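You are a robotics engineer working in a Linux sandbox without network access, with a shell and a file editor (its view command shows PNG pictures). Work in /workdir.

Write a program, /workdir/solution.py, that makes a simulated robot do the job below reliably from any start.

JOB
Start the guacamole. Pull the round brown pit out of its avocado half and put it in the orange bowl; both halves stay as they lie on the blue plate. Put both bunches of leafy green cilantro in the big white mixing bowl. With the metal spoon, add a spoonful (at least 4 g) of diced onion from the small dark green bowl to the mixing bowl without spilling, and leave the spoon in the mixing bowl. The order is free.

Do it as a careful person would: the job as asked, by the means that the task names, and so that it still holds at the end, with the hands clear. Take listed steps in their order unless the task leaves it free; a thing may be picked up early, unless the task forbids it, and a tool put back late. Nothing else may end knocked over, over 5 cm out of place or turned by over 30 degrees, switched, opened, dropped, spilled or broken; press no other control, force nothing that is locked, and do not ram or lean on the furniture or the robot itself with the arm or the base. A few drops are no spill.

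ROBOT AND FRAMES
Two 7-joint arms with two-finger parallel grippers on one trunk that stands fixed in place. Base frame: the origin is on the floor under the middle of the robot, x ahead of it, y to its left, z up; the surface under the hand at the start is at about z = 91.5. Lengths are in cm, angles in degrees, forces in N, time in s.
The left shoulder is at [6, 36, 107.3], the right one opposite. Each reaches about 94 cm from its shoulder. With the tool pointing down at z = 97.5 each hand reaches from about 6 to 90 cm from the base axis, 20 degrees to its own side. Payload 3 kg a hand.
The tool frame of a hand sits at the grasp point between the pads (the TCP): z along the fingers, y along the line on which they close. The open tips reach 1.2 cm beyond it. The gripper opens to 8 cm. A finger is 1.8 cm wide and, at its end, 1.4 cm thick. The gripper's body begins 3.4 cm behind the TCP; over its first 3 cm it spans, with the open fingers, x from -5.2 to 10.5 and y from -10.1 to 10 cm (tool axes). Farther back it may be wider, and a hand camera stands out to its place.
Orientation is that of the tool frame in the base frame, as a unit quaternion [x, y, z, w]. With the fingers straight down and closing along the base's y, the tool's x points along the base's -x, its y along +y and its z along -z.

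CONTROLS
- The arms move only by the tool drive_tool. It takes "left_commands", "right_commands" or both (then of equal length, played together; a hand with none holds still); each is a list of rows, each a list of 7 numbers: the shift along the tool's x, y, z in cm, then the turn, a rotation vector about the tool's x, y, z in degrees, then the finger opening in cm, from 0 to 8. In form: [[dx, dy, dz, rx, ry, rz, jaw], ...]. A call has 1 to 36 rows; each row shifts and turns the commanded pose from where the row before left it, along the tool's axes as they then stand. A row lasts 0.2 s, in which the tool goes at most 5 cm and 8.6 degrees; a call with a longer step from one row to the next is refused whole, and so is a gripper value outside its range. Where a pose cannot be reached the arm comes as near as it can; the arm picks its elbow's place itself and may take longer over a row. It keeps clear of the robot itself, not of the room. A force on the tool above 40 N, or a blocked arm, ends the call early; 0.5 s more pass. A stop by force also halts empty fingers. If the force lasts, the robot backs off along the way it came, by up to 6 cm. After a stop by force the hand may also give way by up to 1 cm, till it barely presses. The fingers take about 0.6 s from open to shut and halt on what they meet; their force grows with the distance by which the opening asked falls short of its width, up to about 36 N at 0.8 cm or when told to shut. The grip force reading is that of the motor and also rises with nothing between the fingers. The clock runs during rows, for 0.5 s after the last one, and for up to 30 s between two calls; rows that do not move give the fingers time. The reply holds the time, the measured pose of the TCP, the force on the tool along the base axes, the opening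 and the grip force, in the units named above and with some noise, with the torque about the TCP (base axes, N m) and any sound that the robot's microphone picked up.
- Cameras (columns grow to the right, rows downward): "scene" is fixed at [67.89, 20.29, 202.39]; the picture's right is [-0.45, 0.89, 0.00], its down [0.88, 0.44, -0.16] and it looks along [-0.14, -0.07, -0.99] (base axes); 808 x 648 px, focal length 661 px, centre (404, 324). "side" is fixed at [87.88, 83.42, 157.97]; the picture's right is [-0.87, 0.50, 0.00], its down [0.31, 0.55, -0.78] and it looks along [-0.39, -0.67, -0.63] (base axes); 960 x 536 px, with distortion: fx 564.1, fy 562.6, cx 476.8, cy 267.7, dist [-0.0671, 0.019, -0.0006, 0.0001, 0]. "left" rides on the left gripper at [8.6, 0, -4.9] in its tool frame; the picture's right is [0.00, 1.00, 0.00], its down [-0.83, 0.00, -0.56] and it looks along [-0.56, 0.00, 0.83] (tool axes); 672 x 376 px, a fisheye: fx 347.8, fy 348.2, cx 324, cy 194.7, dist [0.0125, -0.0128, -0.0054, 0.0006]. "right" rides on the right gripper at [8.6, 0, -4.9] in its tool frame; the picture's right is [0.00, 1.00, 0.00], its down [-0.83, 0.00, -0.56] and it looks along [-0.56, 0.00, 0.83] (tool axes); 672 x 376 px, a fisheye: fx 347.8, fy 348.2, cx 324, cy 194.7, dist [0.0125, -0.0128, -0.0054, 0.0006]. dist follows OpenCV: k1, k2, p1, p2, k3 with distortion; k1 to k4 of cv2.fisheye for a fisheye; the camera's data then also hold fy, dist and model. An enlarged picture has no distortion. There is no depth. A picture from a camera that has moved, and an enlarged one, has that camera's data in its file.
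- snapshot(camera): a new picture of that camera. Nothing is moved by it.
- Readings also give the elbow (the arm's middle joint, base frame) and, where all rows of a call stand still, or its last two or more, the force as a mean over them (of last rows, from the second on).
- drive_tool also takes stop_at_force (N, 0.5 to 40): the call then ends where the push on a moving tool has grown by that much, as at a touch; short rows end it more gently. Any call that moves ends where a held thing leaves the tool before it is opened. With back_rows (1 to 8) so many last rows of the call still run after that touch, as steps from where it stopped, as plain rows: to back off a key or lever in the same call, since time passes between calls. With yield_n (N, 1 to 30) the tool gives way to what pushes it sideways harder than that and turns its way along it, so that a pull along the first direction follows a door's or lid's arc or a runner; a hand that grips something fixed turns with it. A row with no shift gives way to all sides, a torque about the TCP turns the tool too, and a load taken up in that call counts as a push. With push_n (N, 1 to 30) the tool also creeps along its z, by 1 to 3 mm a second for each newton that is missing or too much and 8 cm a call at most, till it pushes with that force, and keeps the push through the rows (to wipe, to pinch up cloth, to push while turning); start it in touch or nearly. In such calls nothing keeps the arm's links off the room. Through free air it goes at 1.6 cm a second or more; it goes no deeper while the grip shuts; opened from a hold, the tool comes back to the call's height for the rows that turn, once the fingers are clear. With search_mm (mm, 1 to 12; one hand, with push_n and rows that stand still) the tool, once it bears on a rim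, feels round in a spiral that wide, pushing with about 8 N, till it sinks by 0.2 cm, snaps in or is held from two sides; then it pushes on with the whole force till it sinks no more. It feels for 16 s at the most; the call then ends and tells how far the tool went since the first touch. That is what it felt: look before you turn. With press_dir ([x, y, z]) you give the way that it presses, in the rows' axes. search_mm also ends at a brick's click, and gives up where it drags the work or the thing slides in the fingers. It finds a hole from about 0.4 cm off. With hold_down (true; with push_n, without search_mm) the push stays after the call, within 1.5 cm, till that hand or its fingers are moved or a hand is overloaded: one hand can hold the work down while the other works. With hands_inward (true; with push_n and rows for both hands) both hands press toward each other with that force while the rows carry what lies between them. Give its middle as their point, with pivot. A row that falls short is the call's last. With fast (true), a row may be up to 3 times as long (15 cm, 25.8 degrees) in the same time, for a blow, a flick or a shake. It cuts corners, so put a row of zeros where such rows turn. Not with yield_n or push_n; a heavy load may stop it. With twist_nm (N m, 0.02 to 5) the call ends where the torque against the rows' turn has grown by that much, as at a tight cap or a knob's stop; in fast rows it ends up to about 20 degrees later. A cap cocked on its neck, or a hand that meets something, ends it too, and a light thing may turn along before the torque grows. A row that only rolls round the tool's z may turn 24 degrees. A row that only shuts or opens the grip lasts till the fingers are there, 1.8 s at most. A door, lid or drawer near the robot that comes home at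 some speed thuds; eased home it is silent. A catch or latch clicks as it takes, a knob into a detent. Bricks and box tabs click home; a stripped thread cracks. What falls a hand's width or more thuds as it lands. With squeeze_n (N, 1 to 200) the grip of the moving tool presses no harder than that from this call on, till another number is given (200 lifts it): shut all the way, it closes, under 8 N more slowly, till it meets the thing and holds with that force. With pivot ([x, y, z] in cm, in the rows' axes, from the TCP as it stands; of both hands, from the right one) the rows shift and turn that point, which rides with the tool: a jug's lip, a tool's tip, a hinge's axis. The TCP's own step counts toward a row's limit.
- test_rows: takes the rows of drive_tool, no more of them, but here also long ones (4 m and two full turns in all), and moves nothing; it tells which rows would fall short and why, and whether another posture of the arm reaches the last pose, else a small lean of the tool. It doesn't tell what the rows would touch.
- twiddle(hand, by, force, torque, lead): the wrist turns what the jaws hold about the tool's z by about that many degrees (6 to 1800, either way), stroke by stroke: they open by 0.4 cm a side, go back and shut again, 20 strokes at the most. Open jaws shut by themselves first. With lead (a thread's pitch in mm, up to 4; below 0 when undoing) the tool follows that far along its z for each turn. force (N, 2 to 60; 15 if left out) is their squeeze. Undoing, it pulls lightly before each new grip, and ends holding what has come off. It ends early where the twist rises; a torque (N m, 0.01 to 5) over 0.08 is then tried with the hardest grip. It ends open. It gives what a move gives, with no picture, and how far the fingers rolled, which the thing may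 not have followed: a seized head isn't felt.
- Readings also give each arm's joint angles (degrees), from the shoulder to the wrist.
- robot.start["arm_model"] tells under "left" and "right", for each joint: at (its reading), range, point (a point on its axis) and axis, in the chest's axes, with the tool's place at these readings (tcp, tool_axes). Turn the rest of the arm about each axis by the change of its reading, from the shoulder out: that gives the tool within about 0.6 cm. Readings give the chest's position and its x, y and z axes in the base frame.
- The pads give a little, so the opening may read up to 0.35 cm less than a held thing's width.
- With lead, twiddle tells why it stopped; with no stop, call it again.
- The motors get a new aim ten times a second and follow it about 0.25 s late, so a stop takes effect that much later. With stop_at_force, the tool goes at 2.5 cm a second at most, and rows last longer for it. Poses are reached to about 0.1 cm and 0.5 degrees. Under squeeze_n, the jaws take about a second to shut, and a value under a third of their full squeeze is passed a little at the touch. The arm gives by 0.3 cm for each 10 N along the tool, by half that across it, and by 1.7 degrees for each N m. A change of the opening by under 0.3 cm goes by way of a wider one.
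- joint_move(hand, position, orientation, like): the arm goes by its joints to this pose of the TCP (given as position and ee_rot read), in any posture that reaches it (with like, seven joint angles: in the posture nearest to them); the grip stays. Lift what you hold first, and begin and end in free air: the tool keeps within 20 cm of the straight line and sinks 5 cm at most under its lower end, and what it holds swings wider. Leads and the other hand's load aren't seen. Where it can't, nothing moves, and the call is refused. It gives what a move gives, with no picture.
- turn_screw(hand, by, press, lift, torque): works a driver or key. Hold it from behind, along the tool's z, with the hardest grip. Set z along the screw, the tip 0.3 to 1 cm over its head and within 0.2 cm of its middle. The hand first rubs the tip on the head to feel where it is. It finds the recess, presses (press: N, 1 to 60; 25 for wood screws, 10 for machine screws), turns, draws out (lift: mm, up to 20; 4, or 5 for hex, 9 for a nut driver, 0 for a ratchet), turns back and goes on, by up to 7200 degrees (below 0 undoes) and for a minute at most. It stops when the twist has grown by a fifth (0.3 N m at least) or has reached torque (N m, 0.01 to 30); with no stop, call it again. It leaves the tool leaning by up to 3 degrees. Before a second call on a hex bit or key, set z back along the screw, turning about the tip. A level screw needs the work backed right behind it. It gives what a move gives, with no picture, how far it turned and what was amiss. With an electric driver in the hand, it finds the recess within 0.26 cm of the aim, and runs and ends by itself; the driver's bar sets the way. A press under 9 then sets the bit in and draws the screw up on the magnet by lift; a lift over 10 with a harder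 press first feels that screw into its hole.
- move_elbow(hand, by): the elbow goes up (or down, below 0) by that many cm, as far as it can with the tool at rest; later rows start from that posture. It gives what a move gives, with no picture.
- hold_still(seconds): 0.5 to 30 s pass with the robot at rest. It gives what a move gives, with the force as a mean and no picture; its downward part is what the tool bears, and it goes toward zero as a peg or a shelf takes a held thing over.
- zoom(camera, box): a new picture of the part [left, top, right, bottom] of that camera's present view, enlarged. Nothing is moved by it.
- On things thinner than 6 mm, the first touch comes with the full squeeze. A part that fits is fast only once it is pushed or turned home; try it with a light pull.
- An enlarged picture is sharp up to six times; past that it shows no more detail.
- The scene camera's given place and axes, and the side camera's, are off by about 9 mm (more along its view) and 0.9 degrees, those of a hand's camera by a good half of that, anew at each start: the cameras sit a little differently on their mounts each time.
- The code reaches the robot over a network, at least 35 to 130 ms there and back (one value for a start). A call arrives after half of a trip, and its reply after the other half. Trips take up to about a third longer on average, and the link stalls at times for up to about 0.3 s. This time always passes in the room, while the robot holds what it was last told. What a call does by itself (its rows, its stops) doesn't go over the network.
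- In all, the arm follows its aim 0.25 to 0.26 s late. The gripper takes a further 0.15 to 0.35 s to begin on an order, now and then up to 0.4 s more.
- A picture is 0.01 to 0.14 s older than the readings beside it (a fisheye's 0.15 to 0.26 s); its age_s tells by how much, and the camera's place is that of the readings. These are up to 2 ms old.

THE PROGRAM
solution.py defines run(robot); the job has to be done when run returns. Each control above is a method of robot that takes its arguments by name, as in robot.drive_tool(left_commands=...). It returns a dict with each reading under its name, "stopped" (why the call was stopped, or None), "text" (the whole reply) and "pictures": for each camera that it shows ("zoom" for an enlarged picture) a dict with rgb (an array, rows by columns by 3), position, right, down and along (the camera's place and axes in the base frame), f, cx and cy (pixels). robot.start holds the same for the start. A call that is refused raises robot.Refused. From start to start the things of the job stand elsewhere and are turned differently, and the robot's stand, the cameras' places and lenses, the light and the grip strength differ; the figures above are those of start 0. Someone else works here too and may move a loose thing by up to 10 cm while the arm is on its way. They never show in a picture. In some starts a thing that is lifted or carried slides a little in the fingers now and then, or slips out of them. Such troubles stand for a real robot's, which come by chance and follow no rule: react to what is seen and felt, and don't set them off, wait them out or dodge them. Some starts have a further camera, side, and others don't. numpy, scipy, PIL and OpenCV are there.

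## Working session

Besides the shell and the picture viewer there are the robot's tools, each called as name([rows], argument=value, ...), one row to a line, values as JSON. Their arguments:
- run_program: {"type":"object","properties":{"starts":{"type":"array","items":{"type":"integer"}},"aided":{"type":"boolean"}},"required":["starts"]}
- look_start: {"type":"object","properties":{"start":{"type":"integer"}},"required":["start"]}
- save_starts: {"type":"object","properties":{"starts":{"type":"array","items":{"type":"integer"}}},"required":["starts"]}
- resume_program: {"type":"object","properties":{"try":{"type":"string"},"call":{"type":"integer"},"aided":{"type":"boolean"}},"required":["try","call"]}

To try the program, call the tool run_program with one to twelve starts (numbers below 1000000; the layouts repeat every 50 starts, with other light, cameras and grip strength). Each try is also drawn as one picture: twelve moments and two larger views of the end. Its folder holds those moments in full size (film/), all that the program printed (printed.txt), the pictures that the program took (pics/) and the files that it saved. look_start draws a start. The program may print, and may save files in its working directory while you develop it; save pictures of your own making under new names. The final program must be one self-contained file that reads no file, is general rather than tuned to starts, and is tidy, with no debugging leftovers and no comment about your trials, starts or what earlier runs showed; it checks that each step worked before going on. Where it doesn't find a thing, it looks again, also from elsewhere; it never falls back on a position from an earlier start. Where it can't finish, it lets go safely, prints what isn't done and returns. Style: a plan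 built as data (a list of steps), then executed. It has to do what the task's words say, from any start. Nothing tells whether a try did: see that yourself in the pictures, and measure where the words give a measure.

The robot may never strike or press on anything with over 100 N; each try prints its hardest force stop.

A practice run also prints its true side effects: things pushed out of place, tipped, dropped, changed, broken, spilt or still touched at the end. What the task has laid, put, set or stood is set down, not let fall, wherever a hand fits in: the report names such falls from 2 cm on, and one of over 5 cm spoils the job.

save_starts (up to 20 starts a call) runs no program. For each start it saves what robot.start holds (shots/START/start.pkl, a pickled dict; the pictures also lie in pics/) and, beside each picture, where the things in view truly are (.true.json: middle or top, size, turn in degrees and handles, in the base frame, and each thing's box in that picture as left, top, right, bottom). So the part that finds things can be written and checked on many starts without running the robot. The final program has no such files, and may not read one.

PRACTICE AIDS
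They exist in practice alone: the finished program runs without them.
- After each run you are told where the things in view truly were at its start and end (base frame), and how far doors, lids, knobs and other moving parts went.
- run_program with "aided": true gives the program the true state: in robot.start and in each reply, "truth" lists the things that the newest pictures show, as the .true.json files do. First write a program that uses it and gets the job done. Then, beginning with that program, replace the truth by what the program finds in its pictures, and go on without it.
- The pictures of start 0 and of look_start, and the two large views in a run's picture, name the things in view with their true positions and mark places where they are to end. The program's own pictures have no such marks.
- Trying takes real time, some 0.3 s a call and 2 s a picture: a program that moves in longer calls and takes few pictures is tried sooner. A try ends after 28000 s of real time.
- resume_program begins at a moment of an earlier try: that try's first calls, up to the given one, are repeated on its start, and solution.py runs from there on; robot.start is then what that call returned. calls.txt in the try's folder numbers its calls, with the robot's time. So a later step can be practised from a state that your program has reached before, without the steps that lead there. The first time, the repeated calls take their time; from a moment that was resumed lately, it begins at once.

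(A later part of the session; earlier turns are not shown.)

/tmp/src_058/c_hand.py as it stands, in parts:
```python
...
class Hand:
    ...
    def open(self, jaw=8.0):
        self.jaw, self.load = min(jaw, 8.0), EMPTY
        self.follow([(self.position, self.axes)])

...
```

run_program(starts=[256,258,261,262,263,264,269,270,271,275,276,284])

```text
start 256: the program ran to its end; ended at 422 s after 189 calls; force stops 0; side effects: none; picture: runs/058_start256/film.png
truly, at the start (base frame, cm): avocado pit middle [72.0, 35.2, 95.3], turned 180.0 degrees; serving bowl middle [50.0, 38.0, 94.3], turned 180.0 degrees; cilantro bunch middle [64.8, -26.5, 96.7], turned 180.0 degrees; mixing bowl middle [72.0, 14.5, 96.3], turned 180.0 degrees; cilantro bunch middle [64.1, -32.1, 97.3], turned 180.0 degrees; spoon middle [40.3, 10.3, 92.4], turned -119.0 degrees; onion prep bowl middle [54.5, 12.0, 94.0], turned 180.0 degrees; red onion middle [77.5, -19.7, 96.8], turned -160.0 degrees; cutting board middle [67.3, -24.0, 92.5], turned -179.0 degrees; lime half middle [60.4, -37.8, 94.8], turned -140.0 degrees; pepper shaker middle [78.6, -30.3, 98.0], turned -95.0 degrees; salt shaker middle [75.6, -36.2, 98.0], turned -95.0 degrees; lime half middle [66.8, -38.4, 94.8], turned 180.0 degrees
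truly, at the end (base frame, cm): avocado pit middle [50.0, 37.7, 94.1], turned 180.0 degrees; serving bowl middle [50.0, 38.0, 94.3], turned 180.0 degrees; cilantro bunch middle [67.3, 16.9, 97.4], turned -151.0 degrees; mixing bowl middle [72.0, 14.5, 96.3], turned 180.0 degrees; cilantro bunch middle [73.1, 10.6, 100.7], turned -156.0 degrees; spoon middle [70.0, 11.5, 97.4], turned 36.0 degrees; onion prep bowl middle [54.5, 12.0, 94.0], turned 180.0 degrees; lime half middle [60.4, -37.8, 94.8], turned -140.0 degrees
truly, parts that move: kettle switch turns from 0 (shut) to 14 (open) degrees: 0 at the start, 0 to 0 on the way, 0 at the end; dishwasher power button slides from 0 (shut) to 2 (open) mm: -0 at the start, -0 to -0 on the way, -0 at the end; dishwasher start button slides from 0 (shut) to 2 (open) mm: -0 at the start, -0 to -0 on the way, -0 at the end; kettle lid turns from 0 (shut) to 82 (open) degrees: -0 at the start, -0 to -0 on the way, -0 at the end
Every step is done and checked.

start 258: the program ran to its end; ended at 493 s after 218 calls; force stops 0; side effects: cilantro bunch was let fall 3 cm into its place; picture: runs/058_start258/film.png
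truly, at the start (base frame, cm): avocado pit middle [72.0, 35.2, 95.3], turned 180.0 degrees; serving bowl middle [47.8, 45.0, 94.3], turned -31.0 degrees; cilantro bunch middle [64.8, -26.5, 96.7], turned 180.0 degrees; mixing bowl middle [72.0, 14.5, 96.3], turned 180.0 degrees; cilantro bunch middle [64.1, -32.1, 97.3], turned 180.0 degrees; spoon middle [36.9, 15.8, 92.4], turned -87.0 degrees; onion prep bowl middle [54.5, 12.0, 94.0], turned 180.0 degrees; unpitted avocado flesh middle [70.8, 35.0, 93.6], turned -172.0 degrees; avocado skin middle [70.8, 35.0, 93.5], turned -172.0 degrees; pitted avocado flesh middle [70.9, 43.0, 93.6], turned 12.0 degrees; avocado skin middle [70.9, 43.0, 93.5], turned 12.0 degrees; blue plate middle [71.0, 39.0, 92.5], turned 180.0 degrees; cutting board middle [67.3, -24.0, 92.5], turned -179.0 degrees
truly, at the end (base frame, cm): avocado pit middle [47.9, 44.7, 94.1], turned -180.0 degrees; serving bowl middle [47.8, 45.0, 94.3], turned -31.0 degrees; cilantro bunch middle [67.4, 16.0, 97.2], turned -141.0 degrees; mixing bowl middle [72.1, 14.5, 96.3], turned -179.0 degrees; cilantro bunch middle [72.4, 11.6, 100.2], turned -151.0 degrees; spoon middle [70.7, 12.1, 97.2], turned 36.0 degrees; onion prep bowl middle [54.5, 12.0, 94.0], turned 180.0 degrees; lime half middle [60.4, -37.8, 94.8], turned -140.0 degrees; avocado middle [50.0, 75.0, 94.7], turned 180.0 degrees
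truly, parts that move: dishwasher power button slides from 0 (shut) to 2 (open) mm: -0 at the start, -0 to -0 on the way, -0 at the end; dishwasher start button slides from 0 (shut) to 2 (open) mm: -0 at the start, -0 to -0 on the way, -0 at the end; kettle switch turns from 0 (shut) to 14 (open) degrees: 0 at the start, 0 to 0 on the way, 0 at the end; kettle lid turns from 0 (shut) to 82 (open) degrees: -0 at the start, -0 to -0 on the way, -0 at the end
Trouble with a spoonful of onion and the spoon in the mixing bowl: the fingers shut to 0.0 cm on the spoon.
Every step is done and checked.

start 261: the program ran to its end; ended at 350 s after 163 calls; force stops 0; side effects: none; picture: runs/058_start261/film.png
truly, at the start (base frame, cm): avocado pit middle [77.0, 30.2, 95.3], turned 180.0 degrees; serving bowl middle [53.2, 29.0, 94.3], turned 171.0 degrees; cilantro bunch middle [69.8, -31.5, 96.7], turned 180.0 degrees; mixing bowl middle [77.0, 9.5, 96.3], turned 180.0 degrees; cilantro bunch middle [69.1, -37.1, 97.3], turned 180.0 degrees; spoon middle [46.3, 6.5, 92.4], turned 69.0 degrees; onion prep bowl middle [59.5, 7.0, 94.0], turned 180.0 degrees; unpitted avocado flesh middle [75.8, 30.0, 93.6], turned -172.0 degrees; avocado skin middle [75.8, 30.0, 93.5], turned -172.0 degrees; pitted avocado flesh middle [75.9, 38.0, 93.6], turned 12.0 degrees; avocado skin middle [75.9, 38.0, 93.5], turned 12.0 degrees; blue plate middle [76.0, 34.0, 92.5], turned 180.0 degrees; lime half middle [65.4, -42.8, 94.8], turned -140.0 degrees; cutting board middle [72.3, -29.0, 92.5], turned -179.0 degrees; lime half middle [71.8, -43.4, 94.8], turned 180.0 degrees; red onion middle [82.5, -24.7, 96.8], turned -160.0 degrees
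truly, at the end (base frame, cm): avocado pit middle [53.4, 28.5, 94.1], turned 180.0 degrees; serving bowl middle [53.2, 29.0, 94.3], turned 171.0 degrees; cilantro bunch middle [72.6, 11.2, 97.1], turned -145.0 degrees; mixing bowl middle [77.0, 9.5, 96.3], turned 180.0 degrees; cilantro bunch middle [76.5, 4.9, 100.3], turned -169.0 degrees; spoon middle [75.9, 7.5, 97.0], turned 28.0 degrees; onion prep bowl middle [59.5, 7.0, 94.0], turned 180.0 degrees; avocado middle [55.0, 70.0, 94.7], turned 180.0 degrees; lime half middle [65.4, -42.8, 94.8], turned -140.0 degrees
truly, parts that move: kettle switch turns from 0 (shut) to 14 (open) degrees: 0 at the start, 0 to 0 on the way, 0 at the end; dishwasher power button slides from 0 (shut) to 2 (open) mm: -0 at the start, -0 to -0 on the way, -0 at the end; kettle lid turns from 0 (shut) to 82 (open) degrees: -0 at the start, -0 to -0 on the way, -0 at the end; dishwasher start button slides from 0 (shut) to 2 (open) mm: -0 at the start, -0 to -0 on the way, -0 at the end
Every step is done and checked.

start 262: the program ran to its end; ended at 370 s after 166 calls; force stops 0; side effects: none; picture: runs/058_start262/film.png
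truly, at the start (base frame, cm): avocado pit middle [77.0, 30.2, 95.3], turned 180.0 degrees; serving bowl middle [51.8, 41.6, 94.3], turned 27.0 degrees; cilantro bunch middle [69.8, -31.5, 96.7], turned 180.0 degrees; mixing bowl middle [77.0, 9.5, 96.3], turned 180.0 degrees; cilantro bunch middle [69.1, -37.1, 97.3], turned 180.0 degrees; spoon middle [45.4, 13.8, 92.4], turned -107.0 degrees; onion prep bowl middle [59.5, 7.0, 94.0], turned 180.0 degrees; unpitted avocado flesh middle [75.8, 30.0, 93.6], turned -172.0 degrees; cutting board middle [72.3, -29.0, 92.5], turned -179.0 degrees; avocado skin middle [75.8, 30.0, 93.5], turned -172.0 degrees; pitted avocado flesh middle [75.9, 38.0, 93.6], turned 12.0 degrees; lime half middle [65.4, -42.8, 94.8], turned -140.0 degrees; avocado skin middle [75.9, 38.0, 93.5], turned 12.0 degrees; red onion middle [82.5, -24.7, 96.8], turned -160.0 degrees; blue plate middle [76.0, 34.0, 92.5], turned 180.0 degrees; lime half middle [71.8, -43.4, 94.8], turned 180.0 degrees
truly, at the end (base frame, cm): avocado pit middle [51.8, 41.5, 94.1], turned -180.0 degrees; serving bowl middle [51.8, 41.6, 94.3], turned 27.0 degrees; cilantro bunch middle [71.9, 12.1, 97.3], turned -149.0 degrees; mixing bowl middle [77.0, 9.5, 96.3], turned 180.0 degrees; cilantro bunch middle [76.0, 5.4, 100.3], turned -168.0 degrees; spoon middle [74.6, 7.1, 97.4], turned 33.0 degrees; onion prep bowl middle [59.5, 7.0, 94.0], turned 180.0 degrees; avocado middle [55.0, 70.0, 94.7], turned 180.0 degrees; lime half middle [65.4, -42.8, 94.8], turned -140.0 degrees
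truly, parts that move: kettle switch turns from 0 (shut) to 14 (open) degrees: 0 at the start, 0 to 0 on the way, 0 at the end; dishwasher power button slides from 0 (shut) to 2 (open) mm: -0 at the start, -0 to -0 on the way, -0 at the end; dishwasher start button slides from 0 (shut) to 2 (open) mm: -0 at the start, -0 to -0 on the way, -0 at the end; kettle lid turns from 0 (shut) to 82 (open) degrees: -0 at the start, -0 to -0 on the way, -0 at the end
Every step is done and checked.

start 263: the program ran to its end; ended at 383 s after 176 calls; force stops 0; side effects: none; picture: runs/058_start263/film.png
truly, at the start (base frame, cm): avocado pit middle [75.8, -26.0, 95.3], turned 135.0 degrees; serving bowl middle [63.0, -2.1, 94.3], turned -26.0 degrees; cilantro bunch middle [27.1, -64.6, 96.7], turned 135.0 degrees; mixing bowl middle [61.2, -40.7, 96.3], turned 135.0 degrees; cilantro bunch middle [22.6, -68.0, 97.3], turned 135.0 degrees; spoon middle [41.6, -16.4, 92.4], turned -108.0 degrees; onion prep bowl middle [47.0, -30.1, 94.0], turned 135.0 degrees; red onion middle [40.9, -68.7, 96.8], turned 155.0 degrees; cutting board middle [30.7, -64.6, 92.5], turned 136.0 degrees; kettle switch middle [59.7, -61.4, 95.3], turned to 0.0 degrees (shut 0.0, open 14.0); kettle lid middle [67.4, -69.4, 111.0], turned to -0.0 degrees (shut 0.0, open 82.0); pepper shaker middle [34.2, -77.0, 98.0], turned -140.0 degrees; electric kettle middle [63.9, -70.3, 102.5], turned -165.0 degrees; dishwasher power button middle [23.5, -41.9, 82.5], slid to -0.0 (shut 0.0, open 0.2)
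truly, at the end (base frame, cm): avocado pit middle [62.9, -2.5, 94.1], turned 156.0 degrees; serving bowl middle [63.0, -2.1, 94.3], turned -26.0 degrees; cilantro bunch middle [64.1, -36.1, 97.4], turned 114.0 degrees; mixing bowl middle [61.2, -40.7, 96.3], turned 135.0 degrees; cilantro bunch middle [57.4, -41.7, 100.4], turned 117.0 degrees; spoon middle [58.4, -37.9, 97.6], turned -61.0 degrees; onion prep bowl middle [47.0, -30.0, 94.0], turned 135.0 degrees; red onion middle [40.9, -68.7, 96.8], turned 155.0 degrees; cutting board middle [30.7, -64.6, 92.5], turned 136.0 degrees; pepper shaker middle [34.2, -77.0, 98.0], turned -140.0 degrees; kettle lid middle [67.4, -69.4, 111.0], turned to -0.0 degrees (shut 0.0, open 82.0); kettle switch middle [59.7, -61.4, 95.3], turned to 0.0 degrees (shut 0.0, open 14.0); lime half middle [16.0, -69.4, 94.8], turned 175.0 degrees; salt shaker middle [27.9, -79.1, 98.0], turned -140.0 degrees; lime half middle [20.1, -74.4, 94.8], turned 135.0 degrees
truly, parts that move: kettle switch turns from 0 (shut) to 14 (open) degrees: 0 at the start, 0 to 0 on the way, 0 at the end; kettle lid turns from 0 (shut) to 82 (open) degrees: -0 at the start, -0 to -0 on the way, -0 at the end; dishwasher power button slides from 0 (shut) to 2 (open) mm: -0 at the start, -0 to -0 on the way, -0 at the end; dishwasher start button slides from 0 (shut) to 2 (open) mm: -0 at the start, -0 to -0 on the way, -0 at the end
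Every step is done and checked.

start 264: the program ran to its end; ended at 365 s after 164 calls; force stops 0; side effects: none; picture: runs/058_start264/film.png
truly, at the start (base frame, cm): avocado pit middle [72.0, 35.2, 95.3], turned 180.0 degrees; serving bowl middle [46.1, 42.1, 94.3], turned 134.0 degrees; cilantro bunch middle [64.8, -26.5, 96.7], turned 180.0 degrees; mixing bowl middle [72.0, 14.5, 96.3], turned 180.0 degrees; cilantro bunch middle [64.1, -32.1, 97.3], turned 180.0 degrees; spoon middle [44.0, 18.0, 92.4], turned -90.0 degrees; onion prep bowl middle [54.5, 12.0, 94.0], turned 180.0 degrees; unpitted avocado flesh middle [70.8, 35.0, 93.6], turned -172.0 degrees; avocado skin middle [70.8, 35.0, 93.5], turned -172.0 degrees; pitted avocado flesh middle [70.9, 43.0, 93.6], turned 12.0 degrees
truly, at the end (base frame, cm): avocado pit middle [46.2, 42.3, 94.1], turned 180.0 degrees; serving bowl middle [46.1, 42.1, 94.3], turned 134.0 degrees; cilantro bunch middle [67.7, 17.1, 99.3], turned -149.0 degrees; mixing bowl middle [72.0, 14.5, 96.3], turned 180.0 degrees; cilantro bunch middle [72.2, 11.2, 100.1], turned -159.0 degrees; spoon middle [70.7, 13.8, 96.4], turned 40.0 degrees; onion prep bowl middle [54.5, 12.0, 94.0], turned 180.0 degrees; lime half middle [60.4, -37.8, 94.8], turned -140.0 degrees; avocado middle [50.0, 75.0, 94.7], turned 180.0 degrees
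truly, parts that move: kettle switch turns from 0 (shut) to 14 (open) degrees: 0 at the start, 0 to 0 on the way, 0 at the end; dishwasher power button slides from 0 (shut) to 2 (open) mm: -0 at the start, -0 to -0 on the way, -0 at the end; dishwasher start button slides from 0 (shut) to 2 (open) mm: -0 at the start, -0 to -0 on the way, -0 at the end; kettle lid turns from 0 (shut) to 82 (open) degrees: -0 at the start, -0 to -0 on the way, -0 at the end
Every step is done and checked.

start 269: the program ran to its end; ended at 365 s after 169 calls; force stops 0; side effects: none; picture: runs/058_start269/film.png
truly, at the start (base frame, cm): avocado pit middle [77.0, 40.2, 95.3], turned 180.0 degrees; serving bowl middle [46.2, 44.5, 94.3], turned -79.0 degrees; cilantro bunch middle [69.8, -21.5, 96.7], turned 180.0 degrees; mixing bowl middle [77.0, 19.5, 96.3], turned 180.0 degrees; cilantro bunch middle [69.1, -27.1, 97.3], turned 180.0 degrees; spoon middle [43.0, 18.0, 92.4], turned -95.0 degrees; onion prep bowl middle [59.5, 17.0, 94.0], turned 180.0 degrees; unpitted avocado flesh middle [75.8, 40.0, 93.6], turned -172.0 degrees; avocado skin middle [75.8, 40.0, 93.5], turned -172.0 degrees; lime half middle [65.4, -32.8, 94.8], turned -140.0 degrees; pitted avocado flesh middle [75.9, 48.0, 93.6], turned 12.0 degrees; avocado skin middle [75.9, 48.0, 93.5], turned 12.0 degrees; cutting board middle [72.3, -19.0, 92.5], turned -179.0 degrees; blue plate middle [76.0, 44.0, 92.5], turned 180.0 degrees
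truly, at the end (base frame, cm): avocado pit middle [46.3, 44.3, 94.1], turned -180.0 degrees; serving bowl middle [46.2, 44.5, 94.3], turned -79.0 degrees; cilantro bunch middle [71.5, 20.5, 97.4], turned -133.0 degrees; mixing bowl middle [77.0, 19.5, 96.3], turned 180.0 degrees; cilantro bunch middle [77.1, 15.1, 100.3], turned -161.0 degrees; spoon middle [76.1, 18.2, 96.4], turned 42.0 degrees; onion prep bowl middle [59.5, 17.0, 94.0], turned 180.0 degrees
truly, parts that move: dishwasher power button slides from 0 (shut) to 2 (open) mm: -0 at the start, -0 to -0 on the way, -0 at the end; dishwasher start button slides from 0 (shut) to 2 (open) mm: -0 at the start, -0 to -0 on the way, -0 at the end; kettle switch turns from 0 (shut) to 14 (open) degrees: 0 at the start, 0 to 0 on the way, 0 at the end; kettle lid turns from 0 (shut) to 82 (open) degrees: -0 at the start, -0 to -0 on the way, -0 at the end
Every step is done and checked.

start 270: the program ran to its end; ended at 411 s after 187 calls; force stops 0; side effects: none; picture: runs/058_start270/film.png
truly, at the start (base frame, cm): avocado pit middle [77.0, 25.2, 95.3], turned 180.0 degrees; serving bowl middle [52.9, 31.4, 94.3], turned 121.0 degrees; cilantro bunch middle [69.8, -36.5, 96.7], turned 180.0 degrees; mixing bowl middle [77.0, 4.5, 96.3], turned 180.0 degrees; cilantro bunch middle [69.1, -42.1, 97.3], turned 180.0 degrees; spoon middle [52.4, 11.5, 92.4], turned 177.0 degrees; onion prep bowl middle [59.5, 2.0, 94.0], turned 180.0 degrees; unpitted avocado flesh middle [75.8, 25.0, 93.6], turned -172.0 degrees; avocado skin middle [75.8, 25.0, 93.5], turned -172.0 degrees; pitted avocado flesh middle [75.9, 33.0, 93.6], turned 12.0 degrees; avocado skin middle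 [75.9, 33.0, 93.5], turned 12.0 degrees; cutting board middle [72.3, -34.0, 92.5], turned -179.0 degrees; blue plate middle [76.0, 29.0, 92.5], turned 180.0 degrees; lime half middle [65.4, -47.8, 94.8], turned -140.0 degrees; red onion middle [82.5, -29.7, 96.8], turned -160.0 degrees; lime half middle [71.8, -48.4, 94.8], turned 180.0 degrees
truly, at the end (base frame, cm): avocado pit middle [53.1, 31.2, 94.1], turned -180.0 degrees; serving bowl middle [52.9, 31.4, 94.3], turned 121.0 degrees; cilantro bunch middle [72.1, 7.1, 97.0], turned -151.0 degrees; mixing bowl middle [77.0, 4.5, 96.3], turned 180.0 degrees; cilantro bunch middle [78.1, 0.9, 100.5], turned -152.0 degrees; spoon middle [74.4, 1.7, 97.5], turned 23.0 degrees; onion prep bowl middle [59.5, 2.0, 94.0], turned 180.0 degrees; avocado middle [55.0, 65.0, 94.7], turned 180.0 degrees; lime half middle [65.4, -47.8, 94.8], turned -140.0 degrees
truly, parts that move: kettle switch turns from 0 (shut) to 14 (open) degrees: 0 at the start, 0 to 0 on the way, 0 at the end; kettle lid turns from 0 (shut) to 82 (open) degrees: -0 at the start, -0 to -0 on the way, -0 at the end; dishwasher power button slides from 0 (shut) to 2 (open) mm: -0 at the start, -0 to -0 on the way, -0 at the end; dishwasher start button slides from 0 (shut) to 2 (open) mm: -0 at the start, -0 to -0 on the way, -0 at the end
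Every step is done and checked.

start 271: the program ran to its end; ended at 413 s after 190 calls; force stops 0; side effects: none; picture: runs/058_start271/film.png
truly, at the start (base frame, cm): avocado pit middle [77.0, 30.2, 95.3], turned 180.0 degrees; serving bowl middle [53.1, 38.9, 94.3], turned 119.0 degrees; cilantro bunch middle [69.8, -31.5, 96.7], turned 180.0 degrees; mixing bowl middle [77.0, 9.5, 96.3], turned 180.0 degrees; cilantro bunch middle [69.1, -37.1, 97.3], turned 180.0 degrees; spoon middle [49.3, 17.0, 92.4], turned -95.0 degrees; onion prep bowl middle [59.5, 7.0, 94.0], turned 180.0 degrees; cutting board middle [72.3, -29.0, 92.5], turned -179.0 degrees; unpitted avocado flesh middle [75.8, 30.0, 93.6], turned -172.0 degrees; lime half middle [65.4, -42.8, 94.8], turned -140.0 degrees; avocado skin middle [75.8, 30.0, 93.5], turned -172.0 degrees; red onion middle [82.5, -24.7, 96.8], turned -160.0 degrees; pitted avocado flesh middle [75.9, 38.0, 93.6], turned 12.0 degrees; avocado skin middle [75.9, 38.0, 93.5], turned 12.0 degrees; blue plate middle [76.0, 34.0, 92.5], turned 180.0 degrees; lime half middle [71.8, -43.4, 94.8], turned 180.0 degrees
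truly, at the end (base frame, cm): avocado pit middle [53.1, 38.6, 94.1], turned -180.0 degrees; serving bowl middle [53.1, 38.9, 94.3], turned 119.0 degrees; cilantro bunch middle [73.3, 12.2, 99.9], turned -156.0 degrees; mixing bowl middle [77.0, 9.5, 96.3], turned 180.0 degrees; cilantro bunch middle [76.3, 5.5, 100.3], turned -165.0 degrees; spoon middle [74.7, 7.2, 97.4], turned 35.0 degrees; onion prep bowl middle [59.5, 7.0, 94.0], turned -180.0 degrees; avocado middle [55.0, 70.0, 94.7], turned 180.0 degrees; lime half middle [65.4, -42.8, 94.8], turned -140.0 degrees
truly, parts that move: dishwasher power button slides from 0 (shut) to 2 (open) mm: -0 at the start, -0 to -0 on the way, -0 at the end; kettle switch turns from 0 (shut) to 14 (open) degrees: 0 at the start, 0 to 0 on the way, 0 at the end; dishwasher start button slides from 0 (shut) to 2 (open) mm: -0 at the start, -0 to -0 on the way, -0 at the end; kettle lid turns from 0 (shut) to 82 (open) degrees: -0 at the start, -0 to -0 on the way, -0 at the end
Every step is done and checked.

start 275: the program ran to its end; ended at 476 s after 214 calls; force stops 0; side effects: none; picture: runs/058_start275/film.png
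truly, at the start (base frame, cm): avocado pit middle [72.0, 40.2, 95.3], turned 180.0 degrees; serving bowl middle [48.0, 48.9, 94.3], turned -74.0 degrees; cilantro bunch middle [64.8, -21.5, 96.7], turned 180.0 degrees; mixing bowl middle [72.0, 19.5, 96.3], turned 180.0 degrees; cilantro bunch middle [64.1, -27.1, 97.3], turned 180.0 degrees; spoon middle [40.7, 21.8, 92.4], turned -122.0 degrees; onion prep bowl middle [54.5, 17.0, 94.0], turned 180.0 degrees; unpitted avocado flesh middle [70.8, 40.0, 93.6], turned -172.0 degrees; avocado skin middle [70.8, 40.0, 93.5], turned -172.0 degrees; pitted avocado flesh middle [70.9, 48.0, 93.6], turned 12.0 degrees; avocado skin middle [70.9, 48.0, 93.5], turned 12.0 degrees; blue plate middle [71.0, 44.0, 92.5], turned 180.0 degrees
truly, at the end (base frame, cm): avocado pit middle [48.2, 48.6, 94.1], turned 179.0 degrees; serving bowl middle [48.0, 48.9, 94.3], turned -74.0 degrees; cilantro bunch middle [65.9, 21.2, 97.5], turned -137.0 degrees; mixing bowl middle [72.0, 19.5, 96.3], turned 180.0 degrees; cilantro bunch middle [71.5, 15.4, 100.3], turned -161.0 degrees; spoon middle [71.0, 18.4, 96.3], turned 44.0 degrees; onion prep bowl middle [54.5, 17.0, 94.0], turned 180.0 degrees; lime half middle [60.4, -32.8, 94.8], turned -140.0 degrees
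truly, parts that move: dishwasher power button slides from 0 (shut) to 2 (open) mm: -0 at the start, -0 to -0 on the way, -0 at the end; dishwasher start button slides from 0 (shut) to 2 (open) mm: -0 at the start, -0 to -0 on the way, -0 at the end; kettle switch turns from 0 (shut) to 14 (open) degrees: 0 at the start, 0 to 0 on the way, 0 at the end; kettle lid turns from 0 (shut) to 82 (open) degrees: -0 at the start, -0 to -0 on the way, -0 at the end
Trouble with a spoonful of onion and the spoon in the mixing bowl: the left hand stopped in row 9 (left hand): the held thing left the tool; the commanded pose is now the measured one.
Every step is done and checked.

start 276: the program ran to its end; ended at 401 s after 189 calls; force stops 0; side effects: none; picture: runs/058_start276/film.png
truly, at the start (base frame, cm): avocado pit middle [77.0, 35.2, 95.3], turned 180.0 degrees; serving bowl middle [51.1, 41.6, 94.3], turned 149.0 degrees; cilantro bunch middle [69.8, -26.5, 96.7], turned 180.0 degrees; mixing bowl middle [77.0, 14.5, 96.3], turned 180.0 degrees; cilantro bunch middle [69.1, -32.1, 97.3], turned 180.0 degrees; spoon middle [46.6, 15.7, 92.4], turned 117.0 degrees; onion prep bowl middle [59.5, 12.0, 94.0], turned 180.0 degrees; lime half middle [65.4, -37.8, 94.8], turned -140.0 degrees; cutting board middle [72.3, -24.0, 92.5], turned -179.0 degrees; lime half middle [71.8, -38.4, 94.8], turned 180.0 degrees; red onion middle [82.5, -19.7, 96.8], turned -160.0 degrees; pepper shaker middle [83.6, -30.3, 98.0], turned -95.0 degrees; salt shaker middle [80.6, -36.2, 98.0], turned -95.0 degrees; unpitted avocado flesh middle [75.8, 35.0, 93.6], turned -172.0 degrees; pitted avocado flesh middle [75.9, 43.0, 93.6], turned 12.0 degrees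; avocado skin middle [75.8, 35.0, 93.5], turned -172.0 degrees
truly, at the end (base frame, cm): avocado pit middle [51.4, 41.4, 94.1], turned -180.0 degrees; serving bowl middle [51.1, 41.6, 94.3], turned 149.0 degrees; cilantro bunch middle [71.9, 16.1, 97.2], turned -138.0 degrees; mixing bowl middle [77.0, 14.5, 96.3], turned 180.0 degrees; cilantro bunch middle [78.8, 12.1, 100.4], turned -134.0 degrees; spoon middle [75.0, 11.8, 97.4], turned 38.0 degrees; onion prep bowl middle [59.5, 12.0, 94.0], turned 180.0 degrees; lime half middle [65.4, -37.8, 94.8], turned -140.0 degrees
truly, parts that move: kettle switch turns from 0 (shut) to 14 (open) degrees: 0 at the start, 0 to 0 on the way, 0 at the end; dishwasher power button slides from 0 (shut) to 2 (open) mm: -0 at the start, -0 to -0 on the way, -0 at the end; dishwasher start button slides from 0 (shut) to 2 (open) mm: -0 at the start, -0 to -0 on the way, -0 at the end; kettle lid turns from 0 (shut) to 82 (open) degrees: -0 at the start, -0 to -0 on the way, -0 at the end
Every step is done and checked.

start 284: the program ran to its end; ended at 361 s after 162 calls; force stops 0; side effects: none; picture: runs/058_start284/film.png
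truly, at the start (base frame, cm): avocado pit middle [77.0, 40.2, 95.3], turned 180.0 degrees; serving bowl middle [51.9, 50.6, 94.3], turned 124.0 degrees; cilantro bunch middle [69.8, -21.5, 96.7], turned 180.0 degrees; mixing bowl middle [77.0, 19.5, 96.3], turned 180.0 degrees; cilantro bunch middle [69.1, -27.1, 97.3], turned 180.0 degrees; spoon middle [45.3, 24.5, 92.4], turned -111.0 degrees; onion prep bowl middle [59.5, 17.0, 94.0], turned 180.0 degrees; cutting board middle [72.3, -19.0, 92.5], turned -179.0 degrees; lime half middle [65.4, -32.8, 94.8], turned -140.0 degrees
truly, at the end (base frame, cm): avocado pit middle [51.9, 50.5, 94.1], turned -180.0 degrees; serving bowl middle [51.9, 50.6, 94.3], turned 124.0 degrees; cilantro bunch middle [71.7, 21.3, 97.3], turned -139.0 degrees; mixing bowl middle [77.0, 19.5, 96.3], turned 180.0 degrees; cilantro bunch middle [77.4, 15.2, 101.1], turned -167.0 degrees; spoon middle [76.0, 17.6, 97.0], turned 41.0 degrees; onion prep bowl middle [59.5, 17.0, 94.0], turned 180.0 degrees
truly, parts that move: kettle switch turns from 0 (shut) to 14 (open) degrees: 0 at the start, 0 to 0 on the way, 0 at the end; dishwasher power button slides from 0 (shut) to 2 (open) mm: -0 at the start, -0 to -0 on the way, -0 at the end; dishwasher start button slides from 0 (shut) to 2 (open) mm: -0 at the start, -0 to -0 on the way, -0 at the end; kettle lid turns from 0 (shut) to 82 (open) degrees: -0 at the start, -0 to -0 on the way, -0 at the end
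Every step is done and checked.
```

```bash
cd /workdir && md5sum solution.py && wc -l solution.py && ls runs | grep '^058' && ls runs/058_start258 && grep -nE "open\(|imwrite|pickle|truth|np\.save|DEBUG" solution.py | head
```

```text
f56ceae4aa6f4afa9db8bf2f7f955735  solution.py
1470 solution.py
058_start256
058_start258
058_start261
058_start262
058_start263
058_start264
058_start269
058_start270
058_start271
058_start275
058_start276
058_start284
calls.txt
film
film.png
pics
printed.txt
solution.py
804:    def open(self, jaw=8.0):
819:            self.open(was)
835:        self.open(width + 1.0)
1052:            hand.open(4.2)
1064:        hand.open(4.5)
1171:        hand.open(3.0)
1296:        hand.open(2.2)
1385:        hand.open()
1408:            hand.open(max(hand.jaw, hand.width + 1.5))
```

View /workdir/runs/058_start258/film.png

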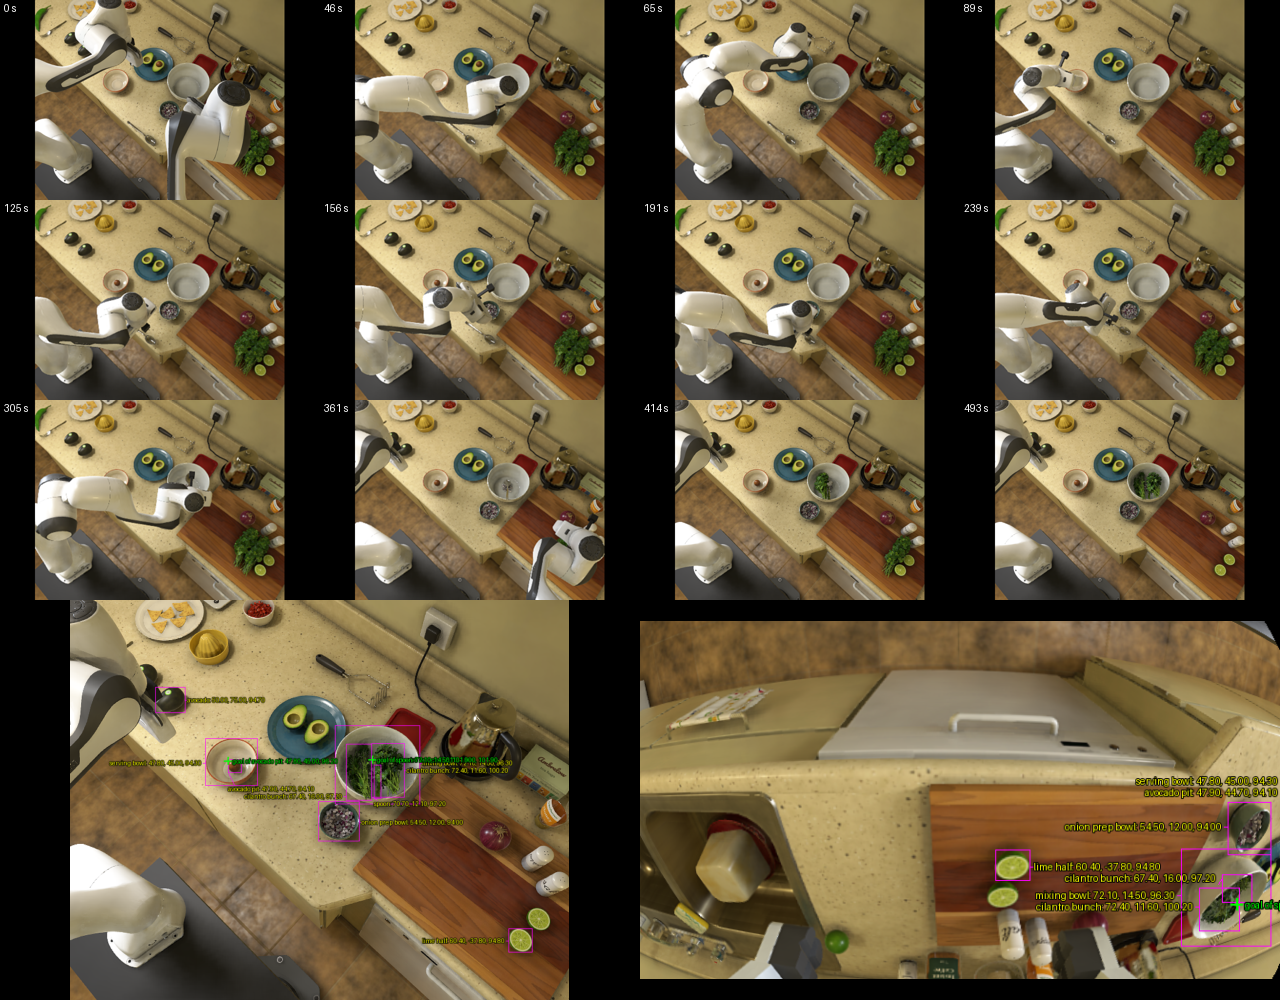

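View /workdir/runs/058_start275/film.png

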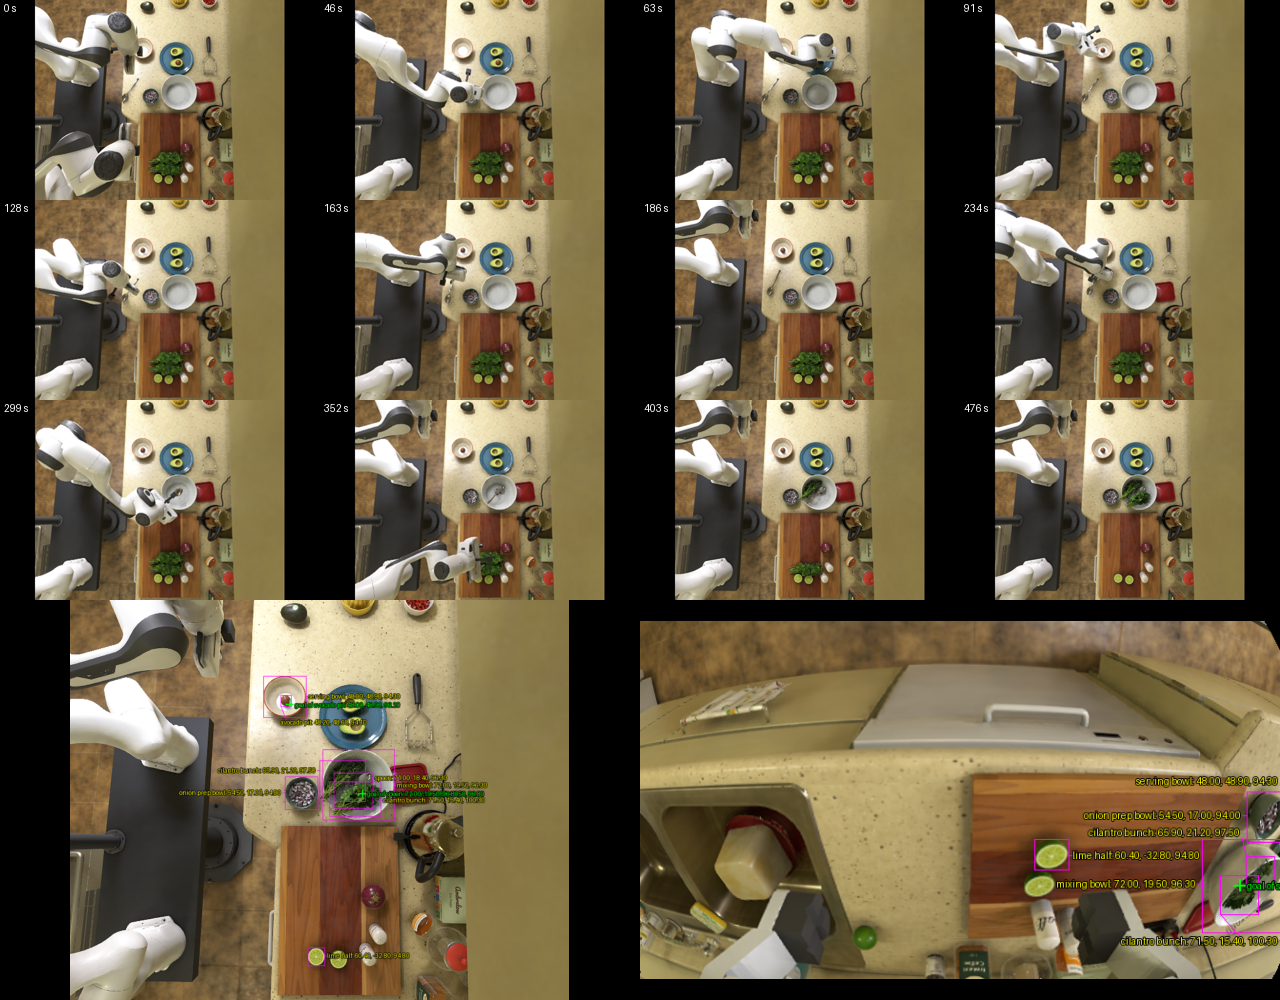

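```bash
cd /workdir && for d in runs/058_start*; do echo "== $d"; cat $d/printed.txt | cut -c1-170; done; ls runs/058_start256/film; python3 - <<'E'
from PIL import Image, ImageDraw
import glob
ds=sorted(glob.glob('runs/058_start*'))
for part in range(2):
    M=Image.new('RGB',(3*640,2*513))
    for i,d in enumerate(ds[part*6:part*6+6]):
        f=sorted(glob.glob(d+'/film/*'))
        f=[x for x in f if x.endswith(('.png','.jpg'))]
        im=Image.open(f[-1]).convert('RGB').resize((640,513))
        ImageDraw.Draw(im).text((5,5),d[-3:]+' '+f[-1].split('/')[-1],fill=(255,255,0))
        M.paste(im,((i%3)*640,(i//3)*513))
    M.save(f'/tmp/ends058_{part}.png')
E
```

```text
== runs/058_start256
Every step is done and checked.
== runs/058_start258
Trouble with a spoonful of onion and the spoon in the mixing bowl: the fingers shut to 0.0 cm on the spoon.
Every step is done and checked.
== runs/058_start261
Every step is done and checked.
== runs/058_start262
Every step is done and checked.
== runs/058_start263
Every step is done and checked.
== runs/058_start264
Every step is done and checked.
== runs/058_start269
Every step is done and checked.
== runs/058_start270
Every step is done and checked.
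== runs/058_start271
Every step is done and checked.
== runs/058_start275
Trouble with a spoonful of onion and the spoon in the mixing bowl: the left hand stopped in row 9 (left hand): the held thing left the tool; the commanded pose is now the
Every step is done and checked.
== runs/058_start276
Every step is done and checked.
== runs/058_start284
Every step is done and checked.
00_0s.png
01_38s.png
02_66s.png
03_83s.png
04_115s.png
05_137s.png
06_178s.png
07_208s.png
08_252s.png
09_300s.png
10_364s.png
11_422s.png
```

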